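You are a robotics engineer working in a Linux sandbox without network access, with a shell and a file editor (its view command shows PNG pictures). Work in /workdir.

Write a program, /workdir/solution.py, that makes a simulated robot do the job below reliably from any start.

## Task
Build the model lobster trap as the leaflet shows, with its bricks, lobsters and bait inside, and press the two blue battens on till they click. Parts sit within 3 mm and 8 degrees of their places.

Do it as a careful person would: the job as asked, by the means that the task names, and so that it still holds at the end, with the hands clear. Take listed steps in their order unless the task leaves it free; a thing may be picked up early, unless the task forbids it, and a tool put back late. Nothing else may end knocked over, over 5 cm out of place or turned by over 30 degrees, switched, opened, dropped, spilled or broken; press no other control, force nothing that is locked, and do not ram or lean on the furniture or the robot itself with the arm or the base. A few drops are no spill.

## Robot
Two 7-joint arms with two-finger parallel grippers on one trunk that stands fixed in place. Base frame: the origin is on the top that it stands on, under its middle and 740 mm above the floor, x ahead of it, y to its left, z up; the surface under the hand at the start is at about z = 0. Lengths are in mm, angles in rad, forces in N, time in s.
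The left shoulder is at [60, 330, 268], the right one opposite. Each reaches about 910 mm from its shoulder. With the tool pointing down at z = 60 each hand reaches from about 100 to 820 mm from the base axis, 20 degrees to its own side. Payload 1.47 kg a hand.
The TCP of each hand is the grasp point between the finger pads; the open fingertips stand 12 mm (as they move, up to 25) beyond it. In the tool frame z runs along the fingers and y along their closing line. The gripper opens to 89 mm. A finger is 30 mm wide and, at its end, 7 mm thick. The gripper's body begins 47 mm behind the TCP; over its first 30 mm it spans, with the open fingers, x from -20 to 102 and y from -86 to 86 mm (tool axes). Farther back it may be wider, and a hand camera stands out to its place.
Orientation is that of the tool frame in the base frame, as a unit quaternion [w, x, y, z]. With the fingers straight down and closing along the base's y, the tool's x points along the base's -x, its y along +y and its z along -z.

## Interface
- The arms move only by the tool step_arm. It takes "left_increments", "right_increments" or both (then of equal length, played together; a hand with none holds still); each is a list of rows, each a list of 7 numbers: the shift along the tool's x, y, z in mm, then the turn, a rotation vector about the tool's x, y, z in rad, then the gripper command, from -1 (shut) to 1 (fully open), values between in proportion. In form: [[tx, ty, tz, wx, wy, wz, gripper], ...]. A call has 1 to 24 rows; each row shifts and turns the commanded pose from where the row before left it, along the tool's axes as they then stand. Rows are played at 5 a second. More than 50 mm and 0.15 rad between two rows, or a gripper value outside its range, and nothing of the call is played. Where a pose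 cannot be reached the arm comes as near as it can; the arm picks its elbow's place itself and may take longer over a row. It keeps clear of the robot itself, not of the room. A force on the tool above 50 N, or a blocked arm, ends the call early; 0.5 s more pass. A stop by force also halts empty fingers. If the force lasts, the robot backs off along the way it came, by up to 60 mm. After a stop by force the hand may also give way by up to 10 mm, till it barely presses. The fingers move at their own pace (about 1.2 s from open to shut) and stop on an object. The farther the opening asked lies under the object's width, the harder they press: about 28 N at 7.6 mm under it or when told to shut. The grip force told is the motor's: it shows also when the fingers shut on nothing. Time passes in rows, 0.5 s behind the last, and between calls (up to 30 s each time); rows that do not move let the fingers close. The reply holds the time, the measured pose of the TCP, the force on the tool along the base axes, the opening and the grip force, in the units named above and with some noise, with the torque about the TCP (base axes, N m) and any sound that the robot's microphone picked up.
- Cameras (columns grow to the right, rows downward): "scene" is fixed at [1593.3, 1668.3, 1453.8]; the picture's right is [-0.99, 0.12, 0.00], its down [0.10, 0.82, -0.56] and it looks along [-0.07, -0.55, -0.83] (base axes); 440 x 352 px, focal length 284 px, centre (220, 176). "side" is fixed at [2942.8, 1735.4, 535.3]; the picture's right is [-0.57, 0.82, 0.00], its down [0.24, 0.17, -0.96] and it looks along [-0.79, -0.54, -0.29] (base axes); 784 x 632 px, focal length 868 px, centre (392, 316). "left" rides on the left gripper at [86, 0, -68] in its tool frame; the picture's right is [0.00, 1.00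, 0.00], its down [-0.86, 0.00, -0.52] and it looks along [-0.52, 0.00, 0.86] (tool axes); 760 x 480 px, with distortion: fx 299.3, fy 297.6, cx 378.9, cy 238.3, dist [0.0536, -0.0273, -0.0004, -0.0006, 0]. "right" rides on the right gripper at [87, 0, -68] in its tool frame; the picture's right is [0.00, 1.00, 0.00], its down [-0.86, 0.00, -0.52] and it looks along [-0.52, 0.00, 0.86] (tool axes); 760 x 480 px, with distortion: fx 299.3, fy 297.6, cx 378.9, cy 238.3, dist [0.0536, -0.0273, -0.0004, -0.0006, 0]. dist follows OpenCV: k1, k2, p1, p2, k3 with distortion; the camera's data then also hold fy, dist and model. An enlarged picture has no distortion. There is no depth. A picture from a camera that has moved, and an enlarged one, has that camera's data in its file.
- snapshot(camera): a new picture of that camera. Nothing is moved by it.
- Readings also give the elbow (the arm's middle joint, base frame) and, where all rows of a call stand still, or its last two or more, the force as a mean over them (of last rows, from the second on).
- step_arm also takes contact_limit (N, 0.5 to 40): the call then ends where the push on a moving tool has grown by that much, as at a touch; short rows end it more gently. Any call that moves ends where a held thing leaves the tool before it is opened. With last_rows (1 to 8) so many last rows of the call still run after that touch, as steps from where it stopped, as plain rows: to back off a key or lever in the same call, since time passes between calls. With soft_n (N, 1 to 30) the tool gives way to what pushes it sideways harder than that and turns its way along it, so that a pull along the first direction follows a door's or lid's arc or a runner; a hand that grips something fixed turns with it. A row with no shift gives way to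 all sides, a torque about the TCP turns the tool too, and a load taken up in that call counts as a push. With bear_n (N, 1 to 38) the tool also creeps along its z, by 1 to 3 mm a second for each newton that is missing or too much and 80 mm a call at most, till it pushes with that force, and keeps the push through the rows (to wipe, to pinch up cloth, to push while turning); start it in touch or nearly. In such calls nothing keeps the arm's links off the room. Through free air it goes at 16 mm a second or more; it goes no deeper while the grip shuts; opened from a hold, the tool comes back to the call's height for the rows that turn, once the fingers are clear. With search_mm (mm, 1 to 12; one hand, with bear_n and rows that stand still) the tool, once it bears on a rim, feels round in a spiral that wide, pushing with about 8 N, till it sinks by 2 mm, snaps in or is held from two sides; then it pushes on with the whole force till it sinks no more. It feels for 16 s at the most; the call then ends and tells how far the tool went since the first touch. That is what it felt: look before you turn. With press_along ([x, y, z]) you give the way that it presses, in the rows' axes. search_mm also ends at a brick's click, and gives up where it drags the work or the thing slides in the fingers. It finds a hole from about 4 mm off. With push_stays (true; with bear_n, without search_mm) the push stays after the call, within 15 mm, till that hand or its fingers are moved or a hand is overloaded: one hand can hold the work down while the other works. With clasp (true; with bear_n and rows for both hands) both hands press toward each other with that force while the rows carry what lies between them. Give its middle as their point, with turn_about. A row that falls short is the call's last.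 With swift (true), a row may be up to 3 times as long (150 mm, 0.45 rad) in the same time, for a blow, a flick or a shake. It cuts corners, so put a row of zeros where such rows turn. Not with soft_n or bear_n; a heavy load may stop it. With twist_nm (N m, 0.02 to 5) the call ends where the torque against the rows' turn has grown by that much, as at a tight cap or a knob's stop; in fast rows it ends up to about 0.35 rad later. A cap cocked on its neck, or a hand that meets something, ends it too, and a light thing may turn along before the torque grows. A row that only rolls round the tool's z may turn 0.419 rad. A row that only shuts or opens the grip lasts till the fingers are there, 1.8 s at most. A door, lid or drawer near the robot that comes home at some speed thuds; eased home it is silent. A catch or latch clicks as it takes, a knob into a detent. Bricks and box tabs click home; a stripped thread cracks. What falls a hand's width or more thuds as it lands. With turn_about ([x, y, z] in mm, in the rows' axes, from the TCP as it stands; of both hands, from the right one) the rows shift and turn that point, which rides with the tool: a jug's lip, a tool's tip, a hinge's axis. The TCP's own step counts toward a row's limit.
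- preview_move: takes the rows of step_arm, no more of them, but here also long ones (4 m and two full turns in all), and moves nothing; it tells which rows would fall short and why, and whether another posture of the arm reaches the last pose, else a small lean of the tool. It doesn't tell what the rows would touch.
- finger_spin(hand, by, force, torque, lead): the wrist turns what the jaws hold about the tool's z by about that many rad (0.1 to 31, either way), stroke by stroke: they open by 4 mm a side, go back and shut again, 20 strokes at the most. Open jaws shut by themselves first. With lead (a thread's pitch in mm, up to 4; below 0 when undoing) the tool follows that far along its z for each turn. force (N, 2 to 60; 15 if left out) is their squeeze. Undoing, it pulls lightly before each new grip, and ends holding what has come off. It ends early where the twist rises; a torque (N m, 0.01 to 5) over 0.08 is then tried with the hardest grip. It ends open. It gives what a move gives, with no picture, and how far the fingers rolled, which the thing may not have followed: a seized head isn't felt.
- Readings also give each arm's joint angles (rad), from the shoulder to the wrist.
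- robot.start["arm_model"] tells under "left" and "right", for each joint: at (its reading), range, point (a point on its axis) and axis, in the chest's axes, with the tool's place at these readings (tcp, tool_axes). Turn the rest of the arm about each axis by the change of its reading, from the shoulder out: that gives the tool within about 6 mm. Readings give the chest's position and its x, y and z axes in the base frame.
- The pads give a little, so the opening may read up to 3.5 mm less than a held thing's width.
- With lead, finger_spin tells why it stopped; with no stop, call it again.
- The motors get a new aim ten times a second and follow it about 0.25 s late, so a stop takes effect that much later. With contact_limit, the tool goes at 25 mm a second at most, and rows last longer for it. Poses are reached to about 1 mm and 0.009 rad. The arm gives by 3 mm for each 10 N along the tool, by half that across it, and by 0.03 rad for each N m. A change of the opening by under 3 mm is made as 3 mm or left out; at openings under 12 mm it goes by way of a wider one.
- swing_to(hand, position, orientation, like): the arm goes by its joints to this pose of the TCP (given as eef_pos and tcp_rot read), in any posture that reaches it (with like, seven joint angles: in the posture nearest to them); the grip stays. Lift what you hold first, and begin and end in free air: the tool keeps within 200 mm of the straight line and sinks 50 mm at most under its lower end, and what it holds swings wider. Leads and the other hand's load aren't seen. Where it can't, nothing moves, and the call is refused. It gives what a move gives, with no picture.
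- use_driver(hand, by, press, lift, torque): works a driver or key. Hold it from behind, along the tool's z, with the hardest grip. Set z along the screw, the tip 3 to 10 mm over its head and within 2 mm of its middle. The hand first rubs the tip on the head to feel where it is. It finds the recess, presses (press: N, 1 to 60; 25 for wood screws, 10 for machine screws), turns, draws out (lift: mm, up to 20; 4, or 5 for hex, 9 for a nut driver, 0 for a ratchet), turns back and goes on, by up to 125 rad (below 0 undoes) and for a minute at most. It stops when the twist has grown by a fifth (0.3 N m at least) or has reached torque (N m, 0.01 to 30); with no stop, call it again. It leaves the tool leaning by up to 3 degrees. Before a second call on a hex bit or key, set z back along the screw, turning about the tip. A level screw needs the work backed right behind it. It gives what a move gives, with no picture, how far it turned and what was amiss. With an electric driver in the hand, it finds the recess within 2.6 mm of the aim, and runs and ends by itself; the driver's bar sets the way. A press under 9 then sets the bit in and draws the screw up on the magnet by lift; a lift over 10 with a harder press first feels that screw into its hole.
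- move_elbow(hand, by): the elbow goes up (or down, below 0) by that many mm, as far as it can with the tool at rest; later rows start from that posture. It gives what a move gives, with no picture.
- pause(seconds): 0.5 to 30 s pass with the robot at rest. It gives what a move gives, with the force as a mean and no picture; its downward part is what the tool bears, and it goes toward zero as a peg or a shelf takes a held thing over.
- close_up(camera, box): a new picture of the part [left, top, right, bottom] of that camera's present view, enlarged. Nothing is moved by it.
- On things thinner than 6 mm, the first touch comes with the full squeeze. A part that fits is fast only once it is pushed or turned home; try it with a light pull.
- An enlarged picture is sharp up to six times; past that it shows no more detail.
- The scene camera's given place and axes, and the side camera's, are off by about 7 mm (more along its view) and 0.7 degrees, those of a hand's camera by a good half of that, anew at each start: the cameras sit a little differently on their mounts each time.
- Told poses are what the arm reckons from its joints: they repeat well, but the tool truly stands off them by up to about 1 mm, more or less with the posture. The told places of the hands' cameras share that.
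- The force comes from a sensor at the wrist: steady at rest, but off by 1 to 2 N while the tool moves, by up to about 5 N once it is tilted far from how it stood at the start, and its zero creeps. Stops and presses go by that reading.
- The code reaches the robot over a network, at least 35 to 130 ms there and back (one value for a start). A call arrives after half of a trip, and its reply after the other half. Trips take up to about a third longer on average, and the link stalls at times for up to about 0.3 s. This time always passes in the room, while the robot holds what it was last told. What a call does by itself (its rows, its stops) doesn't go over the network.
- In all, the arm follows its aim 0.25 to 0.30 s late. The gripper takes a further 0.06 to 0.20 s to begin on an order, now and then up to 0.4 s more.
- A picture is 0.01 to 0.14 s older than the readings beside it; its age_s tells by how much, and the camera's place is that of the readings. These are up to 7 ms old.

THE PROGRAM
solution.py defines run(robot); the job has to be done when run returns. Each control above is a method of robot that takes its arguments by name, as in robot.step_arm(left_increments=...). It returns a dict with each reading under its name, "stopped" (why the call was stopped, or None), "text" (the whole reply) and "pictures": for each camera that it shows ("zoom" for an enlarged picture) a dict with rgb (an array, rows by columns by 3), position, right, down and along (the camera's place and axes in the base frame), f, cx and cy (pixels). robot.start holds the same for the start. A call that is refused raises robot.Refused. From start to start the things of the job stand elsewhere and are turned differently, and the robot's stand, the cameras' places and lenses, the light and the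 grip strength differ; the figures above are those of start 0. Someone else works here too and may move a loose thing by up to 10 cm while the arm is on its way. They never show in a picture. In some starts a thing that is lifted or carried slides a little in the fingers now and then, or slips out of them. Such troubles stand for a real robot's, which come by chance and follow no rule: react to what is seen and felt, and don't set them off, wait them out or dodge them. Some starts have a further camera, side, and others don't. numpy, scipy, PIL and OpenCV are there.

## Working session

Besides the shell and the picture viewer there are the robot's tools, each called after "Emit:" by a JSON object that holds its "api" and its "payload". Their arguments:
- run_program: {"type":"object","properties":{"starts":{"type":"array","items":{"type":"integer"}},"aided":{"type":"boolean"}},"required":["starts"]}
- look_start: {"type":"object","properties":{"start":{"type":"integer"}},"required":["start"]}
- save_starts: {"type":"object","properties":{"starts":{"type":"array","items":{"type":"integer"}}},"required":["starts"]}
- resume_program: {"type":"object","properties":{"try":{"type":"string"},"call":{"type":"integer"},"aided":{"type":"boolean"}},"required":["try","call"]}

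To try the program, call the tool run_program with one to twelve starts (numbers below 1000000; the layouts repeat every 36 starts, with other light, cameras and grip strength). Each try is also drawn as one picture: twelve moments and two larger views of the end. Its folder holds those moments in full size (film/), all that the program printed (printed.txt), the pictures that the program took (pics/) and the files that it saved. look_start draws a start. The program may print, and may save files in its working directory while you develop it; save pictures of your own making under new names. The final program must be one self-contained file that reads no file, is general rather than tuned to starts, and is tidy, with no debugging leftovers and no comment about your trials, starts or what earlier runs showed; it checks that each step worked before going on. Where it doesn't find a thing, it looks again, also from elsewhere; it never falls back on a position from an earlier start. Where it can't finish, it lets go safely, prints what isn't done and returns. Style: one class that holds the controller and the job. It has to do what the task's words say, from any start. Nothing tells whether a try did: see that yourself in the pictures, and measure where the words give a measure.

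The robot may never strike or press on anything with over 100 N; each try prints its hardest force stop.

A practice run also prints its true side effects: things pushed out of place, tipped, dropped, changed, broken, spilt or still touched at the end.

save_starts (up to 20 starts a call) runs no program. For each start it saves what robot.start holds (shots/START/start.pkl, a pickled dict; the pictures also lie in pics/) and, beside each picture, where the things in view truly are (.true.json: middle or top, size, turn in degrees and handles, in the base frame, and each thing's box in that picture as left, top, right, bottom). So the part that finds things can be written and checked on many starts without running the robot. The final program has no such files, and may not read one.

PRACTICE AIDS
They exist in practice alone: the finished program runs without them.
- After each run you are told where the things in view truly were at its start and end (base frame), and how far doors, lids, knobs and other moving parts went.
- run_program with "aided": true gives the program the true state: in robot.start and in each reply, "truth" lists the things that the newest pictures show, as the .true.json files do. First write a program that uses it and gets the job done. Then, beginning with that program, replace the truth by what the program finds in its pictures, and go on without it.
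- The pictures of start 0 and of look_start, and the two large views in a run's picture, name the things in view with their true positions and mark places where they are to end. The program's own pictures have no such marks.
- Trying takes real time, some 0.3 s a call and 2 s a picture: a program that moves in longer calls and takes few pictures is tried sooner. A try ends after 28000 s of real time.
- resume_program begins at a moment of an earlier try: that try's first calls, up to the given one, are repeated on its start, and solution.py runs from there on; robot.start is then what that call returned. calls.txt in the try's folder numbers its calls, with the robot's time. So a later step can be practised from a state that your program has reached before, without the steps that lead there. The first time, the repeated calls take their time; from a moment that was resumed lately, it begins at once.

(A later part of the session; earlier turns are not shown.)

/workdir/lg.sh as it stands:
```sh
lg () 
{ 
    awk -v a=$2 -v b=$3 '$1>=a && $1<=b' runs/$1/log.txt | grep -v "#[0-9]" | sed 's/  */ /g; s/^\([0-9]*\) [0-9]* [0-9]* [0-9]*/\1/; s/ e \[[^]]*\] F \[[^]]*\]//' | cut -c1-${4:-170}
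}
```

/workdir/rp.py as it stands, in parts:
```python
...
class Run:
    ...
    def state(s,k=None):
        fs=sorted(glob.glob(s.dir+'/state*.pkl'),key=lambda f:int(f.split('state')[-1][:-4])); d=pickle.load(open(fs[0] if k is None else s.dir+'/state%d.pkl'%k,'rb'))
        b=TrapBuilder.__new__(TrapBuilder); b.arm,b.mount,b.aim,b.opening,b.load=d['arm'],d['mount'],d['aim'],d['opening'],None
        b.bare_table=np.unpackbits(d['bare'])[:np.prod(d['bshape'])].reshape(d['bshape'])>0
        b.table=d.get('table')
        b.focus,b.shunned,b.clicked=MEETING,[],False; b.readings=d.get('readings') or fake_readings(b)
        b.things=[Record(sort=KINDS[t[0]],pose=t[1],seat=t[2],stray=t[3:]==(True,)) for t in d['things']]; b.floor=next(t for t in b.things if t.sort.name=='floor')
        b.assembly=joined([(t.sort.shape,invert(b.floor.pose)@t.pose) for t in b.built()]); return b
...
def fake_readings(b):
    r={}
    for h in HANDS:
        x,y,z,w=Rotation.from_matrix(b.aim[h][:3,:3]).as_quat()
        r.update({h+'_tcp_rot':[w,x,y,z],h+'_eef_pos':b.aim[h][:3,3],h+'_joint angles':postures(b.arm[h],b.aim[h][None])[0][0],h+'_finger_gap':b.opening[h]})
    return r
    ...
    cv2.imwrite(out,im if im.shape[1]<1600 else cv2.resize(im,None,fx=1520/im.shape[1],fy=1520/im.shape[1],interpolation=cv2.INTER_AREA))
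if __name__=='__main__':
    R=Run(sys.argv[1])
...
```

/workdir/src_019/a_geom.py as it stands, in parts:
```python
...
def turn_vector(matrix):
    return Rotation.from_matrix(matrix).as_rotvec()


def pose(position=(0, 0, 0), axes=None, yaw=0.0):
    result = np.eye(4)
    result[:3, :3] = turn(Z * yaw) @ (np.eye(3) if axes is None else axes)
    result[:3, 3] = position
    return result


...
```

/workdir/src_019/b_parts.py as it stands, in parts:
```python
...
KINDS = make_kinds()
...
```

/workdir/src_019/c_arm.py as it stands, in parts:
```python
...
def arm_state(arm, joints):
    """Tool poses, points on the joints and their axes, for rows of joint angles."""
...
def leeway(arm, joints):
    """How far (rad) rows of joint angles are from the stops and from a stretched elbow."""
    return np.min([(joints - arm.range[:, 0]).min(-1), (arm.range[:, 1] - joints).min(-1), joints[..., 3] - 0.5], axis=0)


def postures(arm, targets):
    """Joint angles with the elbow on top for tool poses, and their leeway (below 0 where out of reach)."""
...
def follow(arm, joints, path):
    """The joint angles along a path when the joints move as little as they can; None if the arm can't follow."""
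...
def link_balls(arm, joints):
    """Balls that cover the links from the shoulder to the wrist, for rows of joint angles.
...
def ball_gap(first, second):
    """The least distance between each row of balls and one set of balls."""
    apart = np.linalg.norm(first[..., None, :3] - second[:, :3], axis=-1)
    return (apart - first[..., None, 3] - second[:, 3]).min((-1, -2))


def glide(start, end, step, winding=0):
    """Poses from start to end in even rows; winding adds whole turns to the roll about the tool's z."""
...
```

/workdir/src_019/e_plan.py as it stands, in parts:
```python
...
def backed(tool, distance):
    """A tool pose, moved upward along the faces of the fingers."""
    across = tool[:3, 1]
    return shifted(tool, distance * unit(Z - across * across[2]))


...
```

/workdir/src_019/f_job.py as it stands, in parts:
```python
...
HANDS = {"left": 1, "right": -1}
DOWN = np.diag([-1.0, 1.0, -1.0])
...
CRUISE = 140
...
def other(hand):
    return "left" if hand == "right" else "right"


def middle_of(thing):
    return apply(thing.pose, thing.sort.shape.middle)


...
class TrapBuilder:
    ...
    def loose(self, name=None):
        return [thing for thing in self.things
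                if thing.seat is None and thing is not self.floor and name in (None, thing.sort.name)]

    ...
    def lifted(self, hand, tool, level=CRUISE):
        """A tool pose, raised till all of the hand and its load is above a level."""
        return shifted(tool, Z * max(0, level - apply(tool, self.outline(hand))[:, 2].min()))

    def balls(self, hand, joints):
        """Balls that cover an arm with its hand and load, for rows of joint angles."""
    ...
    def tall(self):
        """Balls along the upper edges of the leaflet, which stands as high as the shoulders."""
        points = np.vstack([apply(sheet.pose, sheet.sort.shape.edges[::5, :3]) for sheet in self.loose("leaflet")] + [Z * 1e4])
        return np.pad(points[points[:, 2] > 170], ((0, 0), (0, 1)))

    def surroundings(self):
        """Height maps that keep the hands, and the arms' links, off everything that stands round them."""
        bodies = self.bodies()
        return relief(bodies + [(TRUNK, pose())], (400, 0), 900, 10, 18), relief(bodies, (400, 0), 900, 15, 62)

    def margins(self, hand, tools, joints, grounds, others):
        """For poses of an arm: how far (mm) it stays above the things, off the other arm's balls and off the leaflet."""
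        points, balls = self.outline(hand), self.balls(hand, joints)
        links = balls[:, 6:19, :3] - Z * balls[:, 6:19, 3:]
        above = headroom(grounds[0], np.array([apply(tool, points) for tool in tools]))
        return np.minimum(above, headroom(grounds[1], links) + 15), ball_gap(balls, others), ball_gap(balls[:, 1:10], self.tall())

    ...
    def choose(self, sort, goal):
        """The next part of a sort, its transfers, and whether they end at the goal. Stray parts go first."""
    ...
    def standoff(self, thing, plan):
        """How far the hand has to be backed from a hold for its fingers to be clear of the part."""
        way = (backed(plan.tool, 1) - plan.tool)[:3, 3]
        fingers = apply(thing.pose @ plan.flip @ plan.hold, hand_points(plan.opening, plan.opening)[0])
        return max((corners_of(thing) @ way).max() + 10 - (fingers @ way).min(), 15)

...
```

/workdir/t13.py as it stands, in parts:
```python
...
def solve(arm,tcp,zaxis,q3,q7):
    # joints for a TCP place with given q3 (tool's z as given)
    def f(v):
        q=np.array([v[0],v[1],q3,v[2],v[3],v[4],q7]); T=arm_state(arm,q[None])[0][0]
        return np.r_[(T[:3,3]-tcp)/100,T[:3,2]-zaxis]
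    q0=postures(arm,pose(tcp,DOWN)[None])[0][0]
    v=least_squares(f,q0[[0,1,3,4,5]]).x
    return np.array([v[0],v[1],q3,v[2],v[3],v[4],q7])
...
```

```bash
cd /workdir && . ./lg.sh; lg 019_start3 47 125 150 | grep -v locate | head -90
```

```text
47 > move r 0 14.551494220596226 [ 594.9 -131.8 293.8] g 88.8 q3 0.53 q7 -2.02 L11 
49 > step r 8 [ 575. -167.7 293.7] g 88.8 q3 0.58 q7 -2.41 L14 
50 > move r 0 14.839691206217594 [ 575. -167.7 293.7] g 88.8 q3 0.58 q7 -2.41 L14 
51 STATE 51 rss 312
51 fit_in bead [-57.5 0. 5. ]
51 fetch bead [-57.5 0. 5. ]
51 search bead
51 plan right 1.24 24 34 [240.27 275.11 31.87] z [-0. -0. -1.] to [486.52 -59.03 19. ] z [-0. 0. -1.] True
51 pick True
51 park left False 
52 > step l 8 [138. 161.8 344.4] g 88.8 q3 -0.12 q7 -1.68 L393 
52 swing left [-20. 790. 490.]
53 > swin l 0 [-20.3 790.4 489.9] g 88.8 q3 -0.05 q7 -1.75 L476 
54 > step r 19 [239.4 273.8 151.9] g 34.3 q3 0.58 q7 -0.24 L17 
55 > move r 0 20.746713958540283 [239.1 273.6 152.4] g 34.3 q3 0.42 q7 -0.30 L20 
55 watch left bead [486.52 -59.03 5. ] [-0. 0. 26.92]
55 park right False 
56 > step r 15 [239. 273.4 354.3] g 34.3 q3 0.41 q7 -0.37 L14 
56 swing right [ 380. -520. 380.]
57 > swin r 0 [ 380. -520.3 379.6] g 34.3 q3 0.01 q7 -0.54 L27 
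58 > step r 6 [ 380. -520.3 379.6] g 34.3 q3 0.01 q7 -0.54 L27 
59 > step l 24 [514.9 98.5 253.3] g 88.8 q3 1.06 q7 1.06 L188 
60 > step l 3 [514.4 98.8 254.4] g 88.8 q3 1.06 q7 1.06 L187 
61 > move l 0 234.64498360901734 [514.8 99.2 254.7] g 88.8 q3 2.10 q7 1.69 L447 
62 SETBACK the bead isn't where it was
62 recover
63 > step l 2 [514.9 99.3 254.5] g 88.8 q3 2.10 q7 1.69 L446 
64 > step r 2 [ 380.2 -520. 379.6] g 34.3 q3 0.01 q7 -0.54 L27 
64 review [240.27 275.11 31.87]
64 inspect [240.27 275.11 20. ] 200 3
64 park right False 
65 > step r 6 [ 379.9 -520.4 380.8] g 34.3 q3 0.01 q7 -0.53 L27 
66 > step l 10 [514.7 99.6 343.6] g 88.8 q3 2.08 q7 1.72 L458 
66 swing left [287.31 356.58 344.37]
67 > swin l 0 [287.1 356.5 344.2] g 88.8 q3 -0.01 q7 1.09 L441 
68 > step l 8 [287.6 356.4 257.2] g 88.8 q3 -0.01 q7 1.11 L440 
70 > step l 15 [328.9 242.7 257.1] g 88.8 q3 -0.21 q7 0.14 L457 
72 > step l 15 [223.4 182.1 257.3] g 88.8 q3 -0.34 q7 -0.81 L396 
73 > move l 0 30.21077002054909 [223.4 182.2 257.1] g 88.8 q3 -0.15 q7 -1.02 L396 
74 STATE 74 rss 312
74 fit_in bead [-57.5 0. 5. ]
74 fetch bead [-57.5 0. 5. ]
74 search bead
74 plan right 1.24 24 34 [240.38 275.23 31.72] z [-0. -0. -1.] to [486.52 -59.03 19. ] z [-0. 0. -1.] True
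74 pick True
74 park left False 
75 > step l 10 [223.4 182.6 344.2] g 88.8 q3 -0.13 q7 -1.00 L436 
75 swing left [-20. 790. 490.]
76 > swin l 0 [-20.3 790.3 489.6] g 88.8 q3 -0.06 q7 -1.23 L476 
77 > step r 2 [ 379.8 -520.4 380.8] g 34.3 q3 0.01 q7 -0.53 L27 
77 swing right [240.39 275.24 354.42]
78 > swin r 0 [240.6 275.5 354.6] g 34.3 q3 0.01 q7 2.06 L14 
79 > step r 12 [240. 275.5 164.5] g 34.3 q3 0.02 q7 2.07 L24 
79 watch left bead [486.52 -59.03 5. ] [-0. 0. 26.92]
79 park right False 
80 > step r 24 [ 378.8 -520.5 380.3] g 34.3 q3 -0.78 q7 2.46 L64 
81 > step r 1 [ 378.9 -520.2 380.3] g 34.3 q3 -0.77 q7 2.46 L64 
82 > move r 0 35.31495729662083 [ 379.2 -520. 380.3] g 34.3 q3 -0.45 q7 2.25 L39 
83 > step l 24 [448.8 149.1 315.4] g 88.8 q3 0.84 q7 1.21 L184 
84 > step l 1 [448.8 149.3 315.7] g 88.8 q3 0.84 q7 1.21 L184 
85 > move l 0 243.07477755261334 [449.7 150.2 315. ] g 88.8 q3 0.70 q7 1.99 L438 
86 SETBACK the bead isn't where it was
86 recover
87 > step l 2 [449.4 149.8 315.4] g 88.8 q3 0.70 q7 1.99 L438 
88 > step r 2 [ 379.1 -520.2 380.4] g 34.3 q3 -0.45 q7 2.25 L39 
88 review [240.38 275.23 31.72]
88 inspect [240.38 275.23 20. ] 200 3
89 > step l 12 [286.8 356.6 258.5] g 88.8 q3 0.16 q7 0.93 L432 
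91 > step l 15 [329. 243.2 258.1] g 88.8 q3 0.00 q7 -0.04 L450 
93 > step l 15 [224.4 182.6 258.2] g 88.8 q3 -0.16 q7 -1.01 L397 
94 STATE 94 rss 312
94 fit_in bead [-57.5 0. 5. ]
94 fetch bead [-57.5 0. 5. ]
94 search bead
94 plan right 1.24 24 34 [240.37 275.42 31.61] z [-0. -0. -1.] to [486.52 -59.03 19. ] z [-0. 0. -1.] True
94 pick True
94 park left False 
95 > step l 10 [224.2 181.5 344.9] g 88.8 q3 -0.15 q7 -0.98 L436 
95 swing left [-20. 790. 490.]
96 > swin l 0 [-20.5 790.6 489.5] g 88.8 q3 -0.10 q7 -1.23 L477 
97 > step r 24 [243. 276.8 167.7] g 34.3 q3 0.43 q7 1.70 L20 
98 > step r 1 [243.1 276.6 167.8] g 34.3 q3 0.43 q7 1.70 L20 
99 > move r 0 15.434613109136592 [243.5 276.3 167.9] g 34.3 q3 0.37 q7 1.68 L21 
99 watch left bead [486.52 -59.03 5. ] [-0. 0. 26.92]
99 park right False 
100 > step r 24 [ 380.1 -519.6 380.6] g 34.3 q3 -0.56 q7 1.78 L45 
101 > step r 3 [ 379.6 -520.6 380.3] g 34.3 q3 -0.56 q7 1.77 L45 
102 > move r 0 18.116083787080356 [ 379.7 -520.4 380.3] g 34.3 q3 -0.48 q7 1.73 L40 
103 > step l 24 [514.2 99.7 254.6] g 88.8 q3 1.13 q7 1.06 L202 
104 > step l 3 [514.2 99.5 254.4] g 88.8 q3 1.13 q7 1.06 L202 
```

```bash
cd /workdir && . ./lg.sh; lg 019_start23 97 104 150 | grep -v locate | head -40; ls runs/019_start23/state* runs/019_start3/state*
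```

```text
97 STATE 97 rss 308
97 fit_in bead [-57.5 0. 5. ]
97 fetch bead [-57.5 0. 5. ]
97 search bead
97 plan right 1.29 24 34 [240.72 276.43 31.72] z [-0. 0. -1.] to [497.81 52.01 19. ] z [-0. -0. -1.] True
97 pick True
97 park left False 
98 > step l 10 [224.2 183.6 345. ] g 88.8 q3 -0.14 q7 -1.00 L409 
98 swing left [-20. 790. 490.]
99 > swin l 0 [-20.6 789.5 490. ] g 88.8 q3 -0.11 q7 -1.23 L446 
100 > step r 2 [ 381.8 -520.6 377.8] g 33.9 q3 -0.40 q7 1.70 L58 
100 swing right [240.73 276.43 354.42]
101 > swin r 0 [240.2 276.7 354.3] g 33.9 q3 0.05 q7 -0.93 L27 
101 SETBACK there is no free way for the arm
101 recover
102 > step l 2 [-20. 790.4 489.8] g 88.8 q3 -0.11 q7 -1.23 L446 
103 > step r 2 [240.6 276.5 354.1] g 33.9 q3 0.05 q7 -0.93 L27 
103 review [240.72 276.43 31.72]
103 inspect [240.72 276.43 20. ] 200 3
103 park right False 
104 > step r 2 [240.6 276.5 354.1] g 33.9 q3 0.05 q7 -0.93 L27 
104 swing right [ 380. -520. 380.]
runs/019_start23/state115.pkl
runs/019_start23/state136.pkl
runs/019_start23/state155.pkl
runs/019_start23/state175.pkl
runs/019_start23/state202.pkl
runs/019_start23/state231.pkl
runs/019_start23/state252.pkl
runs/019_start23/state279.pkl
runs/019_start23/state301.pkl
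runs/019_start23/state324.pkl
runs/019_start23/state347.pkl
runs/019_start23/state370.pkl
runs/019_start23/state394.pkl
runs/019_start23/state431.pkl
runs/019_start23/state453.pkl
runs/019_start23/state475.pkl
runs/019_start23/state49.pkl
runs/019_start23/state497.pkl
runs/019_start23/state518.pkl
runs/019_start23/state540.pkl
runs/019_start23/state561.pkl
runs/019_start23/state584.pkl
runs/019_start23/state658.pkl
runs/019_start23/state68.pkl
runs/019_start23/state97.pkl
runs/019_start3/state119.pkl
runs/019_start3/state144.pkl
runs/019_start3/state162.pkl
runs/019_start3/state175.pkl
runs/019_start3/state190.pkl
runs/019_start3/state210.pkl
runs/019_start3/state230.pkl
runs/019_start3/state51.pkl
runs/019_start3/state74.pkl
runs/019_start3/state94.pkl
```

```bash
cd /workdir && cat > t22.py <<'EOF'
from rp import *
def why(b,hand,target,spacing=0):
    arm,start,grounds=b.arm[hand],b.aim[hand],b.surroundings(); others=b.balls(other(hand),b.joints(other(hand))[None])[0]
    print('start margins',b.margins(hand,[start],b.joints(hand)[None],grounds,others))
    for level,winding in product((CRUISE,210,310),(0,1,-1)):
        up,over=b.lifted(hand,start,level),b.lifted(hand,target,level)
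        rise,across=glide(start,up,25)+[up],glide(up,over,42,winding)+[over]; path=rise+across+glide(over,target,25)+[target]
        joints=follow(arm,b.joints(hand),path)
        if joints is None: print(level,winding,'no follow'); continue
        clear,apart,off=b.margins(hand,path,joints,grounds,others)
        print(level,winding,'leeway %.2f q3 %.2f clear %.0f apart %.0f off %.0f'%(leeway(arm,joints).min(),joints[-1,2],clear[len(rise):].min(),apart.min(),off.min()),clear.argmin(),len(path))
def put(b,hand,tool,gap):
    b.aim[hand]=tool; b.opening[hand]=gap; b.readings=fake_readings(b)
if __name__=='__main__':
    b=Run('019_start23').state(97); sort=KINDS['bead']; thing,plans,final=b.choose(sort,b.floor.pose@sort.seats[0]); p=plans[0]
    b.opening['right']=p.opening
    t=b.lifted('right',backed(p.tool,b.standoff(thing,p)))
    put(b,'left',pose((-20,790,490),DOWN,np.pi),88); put(b,'right',t,34); put(b,'right',b.lifted('right',t,330),34); print(t,b.aim['right'][:3,3])
    why(b,'right',t); t2=b.lifted('right',backed(p.tool,b.standoff(thing,p))); print(t2[:3,3]); why(b,'right',t2)
EOF
python t22.py
```

```text
[[  0.6   -0.8   -0.   240.73]
 [ -0.8   -0.6    0.   276.43]
 [ -0.     0.    -1.   164.42]
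 [  0.     0.     0.     1.  ]] [240.73 276.43 354.42]
start margins (array([67.43]), array([67.26]), array([28.78]))
140 0 no follow
140 1 leeway -5.08 q3 -0.97 clear 75 apart -5 off 27 1 50
140 -1 leeway -0.66 q3 0.97 clear 66 apart -7 off 18 1 50
210 0 no follow
210 1 leeway -5.13 q3 -0.94 clear 73 apart 6 off 27 1 52
210 -1 leeway -0.71 q3 0.94 clear 67 apart 5 off 19 1 52
310 0 leeway -0.08 q3 -0.00 clear 81 apart 21 off 27 1 12
310 1 leeway -5.24 q3 -0.85 clear 68 apart 21 off 27 1 56
310 -1 leeway -0.82 q3 0.85 clear 68 apart 20 off 24 1 56
[240.73 276.43 164.42]
start margins (array([67.43]), array([67.26]), array([28.78]))
140 0 no follow
140 1 leeway -5.08 q3 -0.97 clear 75 apart -5 off 27 1 50
140 -1 leeway -0.66 q3 0.97 clear 66 apart -7 off 18 1 50
210 0 no follow
210 1 leeway -5.13 q3 -0.94 clear 73 apart 6 off 27 1 52
210 -1 leeway -0.71 q3 0.94 clear 67 apart 5 off 19 1 52
310 0 leeway -0.08 q3 -0.00 clear 81 apart 21 off 27 1 12
310 1 leeway -5.24 q3 -0.85 clear 68 apart 21 off 27 1 56
310 -1 leeway -0.82 q3 0.85 clear 68 apart 20 off 24 1 56
```

```bash
cd /workdir && grep -h "> move" runs/019_start*/log.txt | awk '{print int($9/20)*20}' | sort -n | uniq -c | tr '\n' ';'; echo; grep "> move" runs/019_start*/log.txt | awk '$10>100' | sed 's/  */ /g; s/ e \[[^]]*\] F \[[^]]*\]//' | cut -c1-170 | head -20; for d in runs/019_start*; do echo -n "$(grep -c '> swin' $d/log.txt) "; done
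```

```text
     93 0;     65 20;      7 40;      6 60;      1 100;      7 200;      1 220;      4 240;
runs/019_start12/log.txt:29 79 11 142 > move l 0 21.288407625272157 [379.6 519.8 380.6] g 88.8 q3 -0.48 q7 1.74 L79 
runs/019_start12/log.txt:50 158 42 379 > move r 0 13.007163699370494 [ 616.1 -209. 170.2] g 88.8 q3 -0.32 q7 0.66 L34 
runs/019_start12/log.txt:113 267 48 594 > move r 0 12.530477301915994 [ 621.5 -243.1 249.1] g 88.8 q3 -0.44 q7 1.06 L42 
runs/019_start12/log.txt:180 386 54 825 > move r 0 21.916278716097622 [ 386.1 -344.6 164.5] g 16.0 q3 -0.41 q7 -1.41 L70 
runs/019_start12/log.txt:394 752 79 1563 > move l 0 19.708585816973255 [385.4 366.9 166.3] g 25.6 q3 0.40 q7 -0.53 L62 
runs/019_start12/log.txt:404 774 80 1607 > move l 0 35.88683439134252 [ 489. -157.9 164. ] g 16.0 q3 0.32 q7 0.94 L43 
runs/019_start13/log.txt:97 233 45 520 > move r 0 12.112128955660182 [585.3 21.6 168.9] g 88.8 q3 -0.33 q7 1.00 L44 
runs/019_start13/log.txt:170 353 53 762 > move r 0 29.6574198642312 [ 385.8 -228.1 150.8] g 14.8 q3 -0.51 q7 -1.10 L113 
runs/019_start13/log.txt:467 834 83 1951 > move l 0 28.249676823456866 [378.9 520.1 378.9] g 88.8 q3 -0.47 q7 0.16 L68 
runs/019_start13/log.txt:469 840 83 1956 > move r 0 22.38714024709634 [ 380.4 -520.1 379.9] g 88.8 q3 -0.48 q7 1.73 L84 
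runs/019_start14/log.txt:155 340 53 722 > move r 0 19.484954471915216 [ 391.9 -242.3 152.6] g 14.4 q3 -0.54 q7 -1.16 L128 
runs/019_start14/log.txt:369 686 78 1484 > move r 0 23.88480300233573 [ 409.5 -202. 268.7] g 88.8 q3 -0.27 q7 2.34 L124 
runs/019_start14/log.txt:378 704 78 1524 > move l 0 13.102068601964334 [494.1 -56.3 165.1] g 15.9 q3 0.31 q7 0.85 L35 
runs/019_start14/log.txt:392 716 80 1559 > move l 0 12.018160204958122 [491.8 -57.2 163.7] g 0.0 q3 0.31 q7 0.85 L35 
runs/019_start14/log.txt:435 782 82 1716 > move r 0 21.02987343454481 [ 379. -519.5 380.9] g 88.8 q3 -0.43 q7 1.72 L94 
runs/019_start15/log.txt:29 79 11 147 > move l 0 19.194407802987598 [379.5 519.6 380.4] g 88.8 q3 -0.45 q7 1.73 L80 
runs/019_start15/log.txt:31 85 11 157 > move r 0 12.232636781764938 [493.3 107.9 196.5] g 88.8 q3 0.28 q7 -1.33 L16 
runs/019_start15/log.txt:60 183 42 432 > move r 0 17.81231189151481 [ 415. -189.1 205. ] g 88.8 q3 0.43 q7 1.98 L35 
runs/019_start15/log.txt:136 320 53 702 > move l 0 22.950013067714394 [542. 202.7 164.7] g 60.7 q3 -0.59 q7 2.17 L79 
runs/019_start15/log.txt:145 339 53 735 > move l 0 26.847991817885486 [406.3 603.4 164.8] g 55.9 q3 -0.68 q7 0.50 L64 
2 2 2 4 3 3 2 3 2 17 20 3 
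```

```bash
cd /workdir && grep -n "SETBACK" runs/019_start15/log.txt | cut -c1-150; . ./lg.sh; n=$(grep SETBACK runs/019_start15/log.txt | head -1 | cut -d' ' -f1); lg 019_start15 $((n-16)) $((n+12)) 200 | grep -v locate | head -60
```

```text
303:186 423 58 888     SETBACK the side panel slipped out of the fingers
344:209 479 61 980     SETBACK there is no free way for the arm
355:213 484 61 991     SETBACK there is no free way for the arm
366:217 490 62 1002     SETBACK there is no free way for the arm
171 lower [470.61 -1.04 38.41] False
172 > step l 2 8 [470.5 -1. 47.1] g 24.1 q3 -0.12 q7 -0.97 L69 
173 > step l 5 6 [470.5 -0.9 38.2] g 24.1 q3 -0.11 q7 -0.96 L68 
173 release
174 > step l 1 [470.3 -0.8 37.2] g 28.9 q3 -0.11 q7 -0.97 L68 
175 > step l 12 [469.7 -0.7 164.8] g 28.9 q3 -0.11 q7 -0.94 L79 
175 confirm left [-57.4 53. 5. ]
177 DONE brick
177 STATE 177 rss 310
177 fit_in side panel [ 0. -80. 20.]
177 fetch side panel [ 0. -80. 20.]
177 search side panel
177 plan left 0.77 5 15 [ 381.09 -228.05 52.08] z [-0.01 -0. -1. ] to [604.48 53.99 54. ] z [ 0. 0. -1.] True
177 pick True
178 > step l 11 [ 382.3 -227.7 163.7] g 14.8 q3 -0.02 q7 -0.54 L60 
178 watch right side panel [604.48 53.99 20. ] [-0. 0. 84.61]
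179 > step r 13 [ 576.8 -104.6 289. ] g 88.8 q3 0.34 q7 2.20 L18 
181 > step l 7 8 [ 381.7 -228.4 133.6] g 14.8 q3 -0.01 q7 -0.53 L57 
183 > step l 2 8 [ 381.4 -228. 127. ] g 14.8 q3 -0.01 q7 -0.54 L58 
184 > step l 7 8 [ 382.5 -228.9 103.2] g 14.8 q3 -0.00 q7 -0.53 L54 
185 > step l 1 [ 382.5 -228.7 102.8] g 4.8 q3 -0.00 q7 -0.53 L54 
186 > step l 12 [ 383.1 -228.7 155.7] g 0.0 q3 0.00 q7 -0.53 L60 stopped in row 8 (left hand): the held thing left the tool; the commanded pose is now the measured one
186 SETBACK the side panel slipped out of the fingers
186 recover
187 > step l 4 [ 383. -228.8 164.2] g 0.0 q3 0.00 q7 -0.53 L61 
188 > step r 2 [ 576.9 -104.6 289. ] g 88.8 q3 0.34 q7 2.19 L18 
188 review [ 383.1 -228.7 155.7]
188 inspect [ 383.1 -228.7 20. ] 200 3
188 park left False 
189 > step l 24 [379.2 519.8 381.4] g 0.0 q3 -0.67 q7 -0.25 L96 
190 > move l 0 25.036129460973143 [379.4 519.8 381.3] g 0.0 q3 -0.46 q7 -0.36 L81 
191 > step r 13 [ 366.7 -321.3 257.2] g 88.8 q3 0.15 q7 1.84 L41 
193 > step r 21 [ 472. -196.5 257.4] g 88.8 q3 -0.07 q7 -0.03 L47 
195 > step r 21 [ 311.5 -168. 257. ] g 88.8 q3 -0.30 q7 -1.85 L80 
196 STATE 196 rss 310
196 fit_in side panel [ 0. -80. 20.]
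196 fetch side panel [ 0. -80. 20.]
196 search side panel
196 plan left 0.76 5 15 [ 380.99 -227.86 51.89] z [-0. -0. -1.] to [604.48 53.99 54. ] z [ 0. 0. -1.] True
196 pick True
196 park right False 
197 > step r 15 [ 380.5 -519.8 379.6] g 88.8 q3 -0.70 q7 -1.79 L58 
198 > move r 0 26.993274363356818 [ 380.2 -519.8 379.6] g 88.8 q3 -0.44 q7 -1.95 L39 
```

```bash
cd /workdir && . ./lg.sh; lg 019_start15 199 232 210 | grep -v locate | head -70
```

```text
199 > step l 24 [ 381.5 -228.4 163.6] g 14.8 q3 0.30 q7 -0.41 L53 
199 watch right side panel [604.48 53.99 20. ] [-0. 0. 84.61]
200 > step r 24 [ 560.4 -139.3 328.6] g 88.8 q3 0.26 q7 1.85 L22 
201 > step r 6 [ 576.6 -104.5 289.8] g 88.8 q3 0.24 q7 2.18 L19 
203 > step l 7 8 [ 382.4 -228.1 133.4] g 14.8 q3 0.30 q7 -0.41 L49 
205 > step l 2 8 [ 381.5 -228. 126. ] g 14.8 q3 0.29 q7 -0.41 L49 
206 > step l 7 8 [ 382.5 -228.1 102.9] g 14.8 q3 0.29 q7 -0.41 L46 
207 > step l 1 [ 382.5 -228.1 102.9] g 4.8 q3 0.29 q7 -0.41 L46 
208 > step l 12 [ 382.5 -227.9 234.1] g 4.8 q3 0.32 q7 -0.43 L55 left hand out of reach, approached as far as the arm can: row 11 (row 11: the arm would meet the other arm; short by 3.0 mm and 0.0 rad)
208 insert
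208 park right False 
209 > step r 18 [ 503.2 -260.3 344.4] g 88.8 q3 0.10 q7 2.20 L31 right hand out of reach, approached as far as the arm can: row 8 (row 8: the arm would meet the other arm; short by 21.0 mm and 0.035 rad)
209 SETBACK there is no free way for the arm
209 recover
210 > step r 2 [ 503.5 -259.8 344.4] g 88.8 q3 0.10 q7 2.20 L31 
211 > step l 2 [ 382.6 -227.8 237.1] g 4.8 q3 0.32 q7 -0.43 L55 
212 > step l 6 [ 382.6 -227.7 236.9] g 4.8 q3 0.32 q7 -0.43 L55 
212 review [524.49 55.68 23. ]
212 inspect [524.49 55.68 20. ] 200 3
212 fit_in side panel [ 0. -80. 20.]
212 insert
212 park right False 
213 > step r 12 [ 502.7 -260.9 344.5] g 88.8 q3 0.10 q7 2.19 L31 right hand out of reach, approached as far as the arm can: row 3 (row 3: the arm would meet the other arm; short by 40.0 mm and 0.07 rad)
213 SETBACK there is no free way for the arm
213 recover
214 > step r 2 [ 502.8 -260.8 344.5] g 88.8 q3 0.10 q7 2.19 L31 
215 > step l 2 [ 382.6 -227.7 236.9] g 4.8 q3 0.32 q7 -0.43 L55 
216 > step l 6 [ 382.9 -228.8 236.7] g 4.8 q3 0.31 q7 -0.43 L55 
216 review [524.49 55.68 23. ]
216 inspect [524.49 55.68 20. ] 200 3
216 fit_in side panel [ 0. -80. 20.]
216 insert
216 park right False 
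217 > step r 12 [ 502.8 -260.8 344.5] g 88.8 q3 0.10 q7 2.19 L31 right hand out of reach, approached as far as the arm can: row 3 (row 3: the arm would meet the other arm; short by 41.0 mm and 0.07 rad)
217 SETBACK there is no free way for the arm
217 recover
218 > step r 2 [ 502.7 -260.8 344.5] g 88.8 q3 0.10 q7 2.19 L31 
219 > step l 2 [ 382.9 -228.8 236.7] g 4.8 q3 0.31 q7 -0.43 L55 
219 set_down [ 381.9 -228.22 18.29]
220 > step l 6 [ 382.5 -227.6 236.6] g 4.8 q3 0.32 q7 -0.43 L55 
221 > step l 24 8 [ 381.8 -228.1 116.3] g 4.8 q3 0.30 q7 -0.41 L47 
222 > step l 6 4 [ 382.2 -228.6 103. ] g 4.8 q3 0.30 q7 -0.40 L45 
222 release
223 > step l 1 [ 381.9 -228.2 101.8] g 12.9 q3 0.30 q7 -0.40 L45 
224 > step l 9 [ 381.8 -227.7 165. ] g 12.9 q3 0.31 q7 -0.42 L52 
224 review [ 381.84 -228.81 52.39]
224 inspect [ 381.84 -228.81 20. ] 200 3
224 park left False 
225 > step l 24 [377.8 519.5 381.6] g 12.9 q3 -0.43 q7 -0.37 L80 
226 > step r 10 [ 365.8 -320.6 256.6] g 88.8 q3 0.08 q7 1.89 L44 
228 > step r 21 [ 471.1 -196. 257.1] g 88.8 q3 -0.14 q7 0.01 L51 
230 > step r 21 [ 310.9 -167. 256.6] g 88.8 q3 -0.36 q7 -1.80 L85 
231 > move r 0 17.986226843210716 [ 311. -166.9 256.5] g 88.8 q3 -0.28 q7 -1.85 L80 
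232 review [524.49 55.68 23. ]
232 inspect [524.49 55.68 20. ] 200 3
```

```bash
cd /workdir && . ./lg.sh; grep -c . runs/019_start17/log.txt; grep "leant\|SETBACK\|DONE" runs/019_start17/log.txt | sed 's/  */ /g; s/ e \[[^]]*\] F \[[^]]*\]//' | cut -c1-190 | head -30; ls runs/019_start17/state*; grep -h "> s" runs/019_start17/log.txt | grep -o "> [a-z]* [lr].* L-\?[0-9]*" | awk '{print $3,$NF}' | sort | uniq -c | sort -k3.2n | head -24 | tr '\n' ';'
```

```text
374
69 189 44 422 DONE bead
73 202 45 440 > swin l 0 [618.2 409.8 357.6] g 29.7 q3 -0.01 q7 1.39 L11 the left upper arm leant on something, up to 6 N
76 210 45 449 > step l 20 8 [617.7 411.1 69.6] g 29.7 q3 -0.01 q7 1.18 L7 the left upper arm leant on something, up to 6 N
79 213 45 454 > step l 5 8 [618.6 411.9 47.2] g 29.7 q3 -0.00 q7 1.16 L7 the left upper arm leant on something, up to 7 N
80 214 45 458 > step l 1 [618.6 411.8 47.1] g 18.9 q3 -0.00 q7 1.16 L6 the left upper arm leant on something, up to 10 N
81 217 45 465 > step l 12 [618. 412. 178.6] g 18.9 q3 -0.03 q7 1.25 L9 the left upper arm leant on something, up to 7 N
116 290 48 587 DONE lobster
116 290 57 596 SETBACK the fingers can't get at the lobster
126 322 68 647 SETBACK the fingers can't get at the lobster
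135 348 78 687 SETBACK the fingers can't get at the lobster
144 374 88 728 SETBACK the fingers can't get at the lobster
153 400 99 781 SETBACK the fingers can't get at the lobster
162 427 110 828 SETBACK the fingers can't get at the lobster
171 453 120 873 SETBACK the fingers can't get at the lobster
180 479 130 921 SETBACK the fingers can't get at the lobster
189 505 141 964 SETBACK the fingers can't get at the lobster
198 530 151 1008 SETBACK the fingers can't get at the lobster
runs/019_start17/state116.pkl
runs/019_start17/state126.pkl
runs/019_start17/state135.pkl
runs/019_start17/state144.pkl
runs/019_start17/state153.pkl
runs/019_start17/state162.pkl
runs/019_start17/state171.pkl
runs/019_start17/state180.pkl
runs/019_start17/state189.pkl
runs/019_start17/state198.pkl
runs/019_start17/state47.pkl
runs/019_start17/state69.pkl
      1 l L11;      1 l L18;      1 l L21;      1 l L34;      1 l L37;      1 l L41;      1 l L43;      1 l L6;      1 l L72;      1 l L83;      1 l L9299;      1 l L9305;      1 l L9309;      1 l L9310;      1 l L9332;      1 r L101;      1 r L119;      1 r L121;      1 r L126;      1 r L41;      1 r L42;      1 r L49;      1 r L78;      1 r L91;
```

View /workdir/runs/019_start17/film.png

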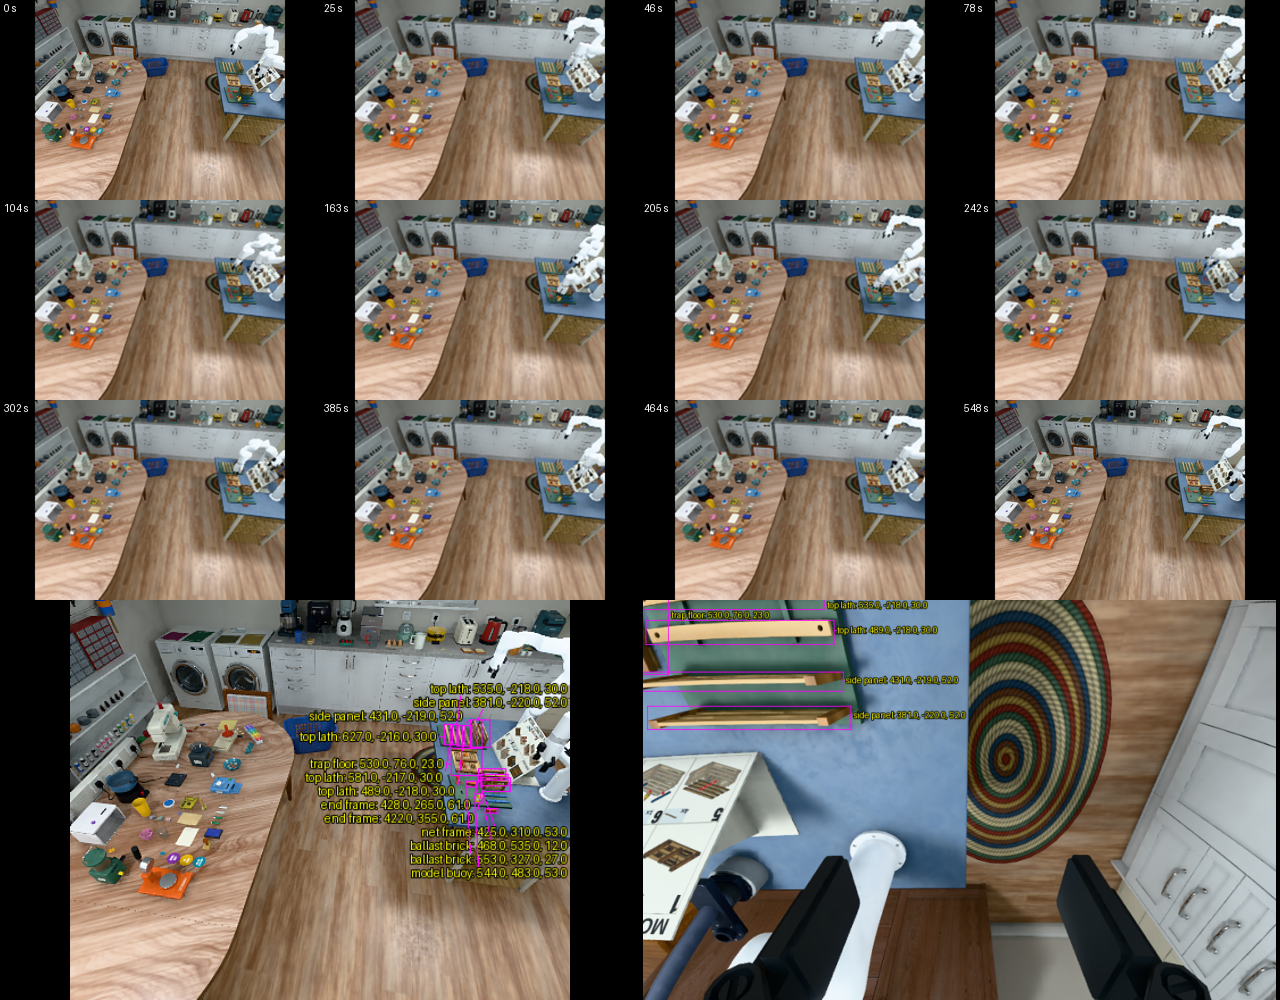

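```bash
cd /workdir && cat > t23.py <<'EOF'
from rp import *
def swivelled(arm,tool,q3):
    j=postures(arm,tool[None])[0][0]
    for q in np.linspace(0,q3,12):
        j[2]=q
        for _ in range(8):
            (t,),(p,),(a,)=arm_state(arm,j[None]); miss=np.r_[(tool-t)[:3,3]/300,turn_vector(tool[:3,:3]@t[:3,:3].T)]
            S=np.c_[np.cross(a,t[:3,3]-p)/300,a]; S[2]=0; j=j+S@np.linalg.solve(S.T@S+1e-5*np.eye(6),miss)
    return j
for run in sys.argv[1:]:
    b=Run(run).state(); T=b.tall()
    for hand in HANDS:
        arm=b.arm[hand]; d=T[:,:3]-arm.points[1]; k=np.linalg.norm(d,axis=1).argmin()
        if np.linalg.norm(d[k])>160: continue
        print(run,hand,'corner',d[k].round())
        for t in b.loose()+[b.floor]:
            m=middle_of(t)
            if (t.sort.seats or t is b.floor) and m[1]*HANDS[hand]>-120:
                tool=pose(m*(1,1,0)+Z*45,DOWN); out=[]
                for q3 in (-0.9,-0.6,-0.3,0,0.3,0.6,0.9):
                    j=swivelled(arm,tool,q3); g=[ball_gap(link_balls(arm,j[None])[:,n:n+1],T)[0] for n in range(1,12)]; out.append('%4.0f/%d'%(min(g),1+np.argmin(g)))
                print('   %-10s'%t.sort.name,m.round(),*out)
EOF
python t23.py 019_start17 019_start6 014_start2 014_start22 019_start3
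```

```text
019_start17 left corner [ 46. -82.  -2.]
   brick      [467. 536.  11.]    8/1    7/1   11/1   19/1   32/1   48/1   63/4
   batten     [414. 465.  24.]   28/1   19/1   15/1   17/1   26/1   38/1   52/4
   bead       [547. 433.  32.]    9/1    5/1    5/1   10/1   20/1   35/1   52/1
   brick      [553. 328.  26.]   17/4   14/1    7/1    6/1   12/1   24/1   40/1
   end frame  [421. 355.  60.]   44/1   31/1   21/1   16/1   18/1   25/1   37/1
   lobster    [618. 413.  21.]   -2/1   -4/1   -2/1    4/1   15/1   30/1   45/1
   lobster    [625. 303.  21.]    5/4    3/1   -2/1   -1/1    6/1   18/1   32/1
   buoy       [543. 483.  51.]    3/1    2/1    5/1   12/1   25/1   40/1   57/1
   batten     [418. 415.  23.]   36/1   25/1   17/1   16/1   21/1   31/1   45/1
   net frame  [424. 310.  52.]   45/4   36/1   25/1   17/1   17/1   22/1   32/1
   end frame  [427. 265.  60.]   44/4   40/1   28/1   19/1   15/1   19/1   28/1
   floor      [530.  76.  23.]   10/4   17/4   19/1    8/1    1/1    1/1    9/1
019_start6 left corner [116.  -5.   2.]
   buoy       [569. 578.  15.]   21/4   28/4   26/1   19/1   14/1   12/1   11/1
   batten     [435. 465.  25.]   56/4   57/4   53/1   41/1   33/1   28/1   28/1
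   brick      [566. 329.  27.]   40/4   43/4   43/4   42/1   29/1   21/1   12/1
   bead       [539. 455.  32.]   38/4   41/4   44/4   32/1   24/1   18/1   17/1
   brick      [560. 271.  27.]   43/4   45/4   44/4   43/4   34/1   22/1   13/1
   lobster    [635. 401.  21.]   24/5   28/4   30/4   27/2   18/1   11/1    4/2
   lobster    [635. 291.  21.]   29/4   32/4   32/4   32/4   24/1   14/1    3/2
   end frame  [435. 355.  61.]   62/4   62/4   62/4   55/1   43/1   35/1   30/1
   net frame  [435. 311.  53.]   62/4   62/4   62/4   60/1   47/1   37/1   31/1
   end frame  [435. 265.  61.]   62/4   62/4   62/4   61/4   52/1   40/1   32/1
   batten     [435. 416.  25.]   59/4   60/4   60/1   47/1   37/1   32/1   28/1
   floor      [563.  52.  23.]   44/4   41/4   39/4   36/4   32/4   25/2    6/2
014_start2 right corner [41. 87.  3.]
   lath       [ 492. -354.   30.]   27/1   18/1   11/1   10/1   16/1   29/1   46/1
   lath       [ 538. -354.   29.]   18/1   11/1    6/1    7/1   15/1   30/1   47/1
   lath       [ 630. -354.   29.]   -3/2   -4/1   -5/1    1/1   12/1   27/1   41/1
   lath       [ 584. -354.   29.]    8/1    3/1    1/1    4/1   14/1   29/1   45/1
   side panel [ 434. -353.   51.]   39/1   27/1   18/1   14/1   17/1   27/1   40/1
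   floor      [478. -40.  23.]   15/4   20/4   25/4   13/1    3/1    1/1    9/1
014_start22 left corner [ 81. -75.   0.]
   bead       [544. 435.  32.]   28/4   28/1   20/1   16/1   20/1   30/1   46/1
   brick      [544. 365.  27.]   30/4   36/1   25/1   18/1   17/1   25/1   38/1
   batten     [411. 466.  23.]   52/1   40/1   30/1   26/1   28/1   36/1   49/1
   lobster    [615. 416.  21.]   16/4   18/2   12/1   10/1   14/1   24/1   37/1
   lobster    [624. 306.  21.]   15/4   24/4   19/1   11/1    9/1   14/1   25/1
   buoy       [540. 485.  52.]   27/4   22/1   16/1   16/1   22/1   35/1   51/1
   brick      [692. 298.  13.]   -2/5    6/2    4/2    3/1    2/1    7/1   14/1
   batten     [415. 416.  24.]   58/4   47/1   35/1   28/1   26/1   32/1   42/1
   end frame  [419. 356.  60.]   59/4   55/1   42/1   32/1   27/1   28/1   36/1
   end frame  [426. 266.  61.]   56/4   57/4   51/1   39/1   29/1   25/1   29/1
   net frame  [423. 311.  52.]   58/4   59/4   47/1   35/1   28/1   27/1   32/1
   floor      [520.  51.  23.]   28/4   30/4   32/4   34/4   20/1   10/1    6/1
019_start3 right corner [60. 90.  3.]
   lath       [ 663. -232.   30.]   -4/2    4/2    5/1    1/1    2/1    1/1    5/1
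   lath       [ 764. -140.   30.]  -51/5  -50/5  -49/5  -32/3  -50/5  -44/5  -51/5
   lath       [ 697. -201.   30.]  -14/2   -6/2   -4/2   -3/1   -3/2   -4/1   -5/2
   lath       [ 730. -170.   30.]  -25/3  -19/2  -17/2  -14/2  -16/2  -15/2  -21/3
   side panel [ 619. -270.   52.]    9/2   13/1   10/1    6/1    6/1    8/1   12/1
   net frame  [230. 102.  52.]   46/4   44/4   43/4   42/4   39/1   25/1   13/1
   side panel [ 582. -304.   52.]   19/2   18/1   14/1   10/1   10/1   13/1   19/1
   end frame  [261.  70.  60.]   46/4   45/4   44/4   44/4   37/1   25/1   13/1
   floor      [441. -24.  23.]   31/4   35/4   37/4   28/1   20/1   11/1    7/1
```

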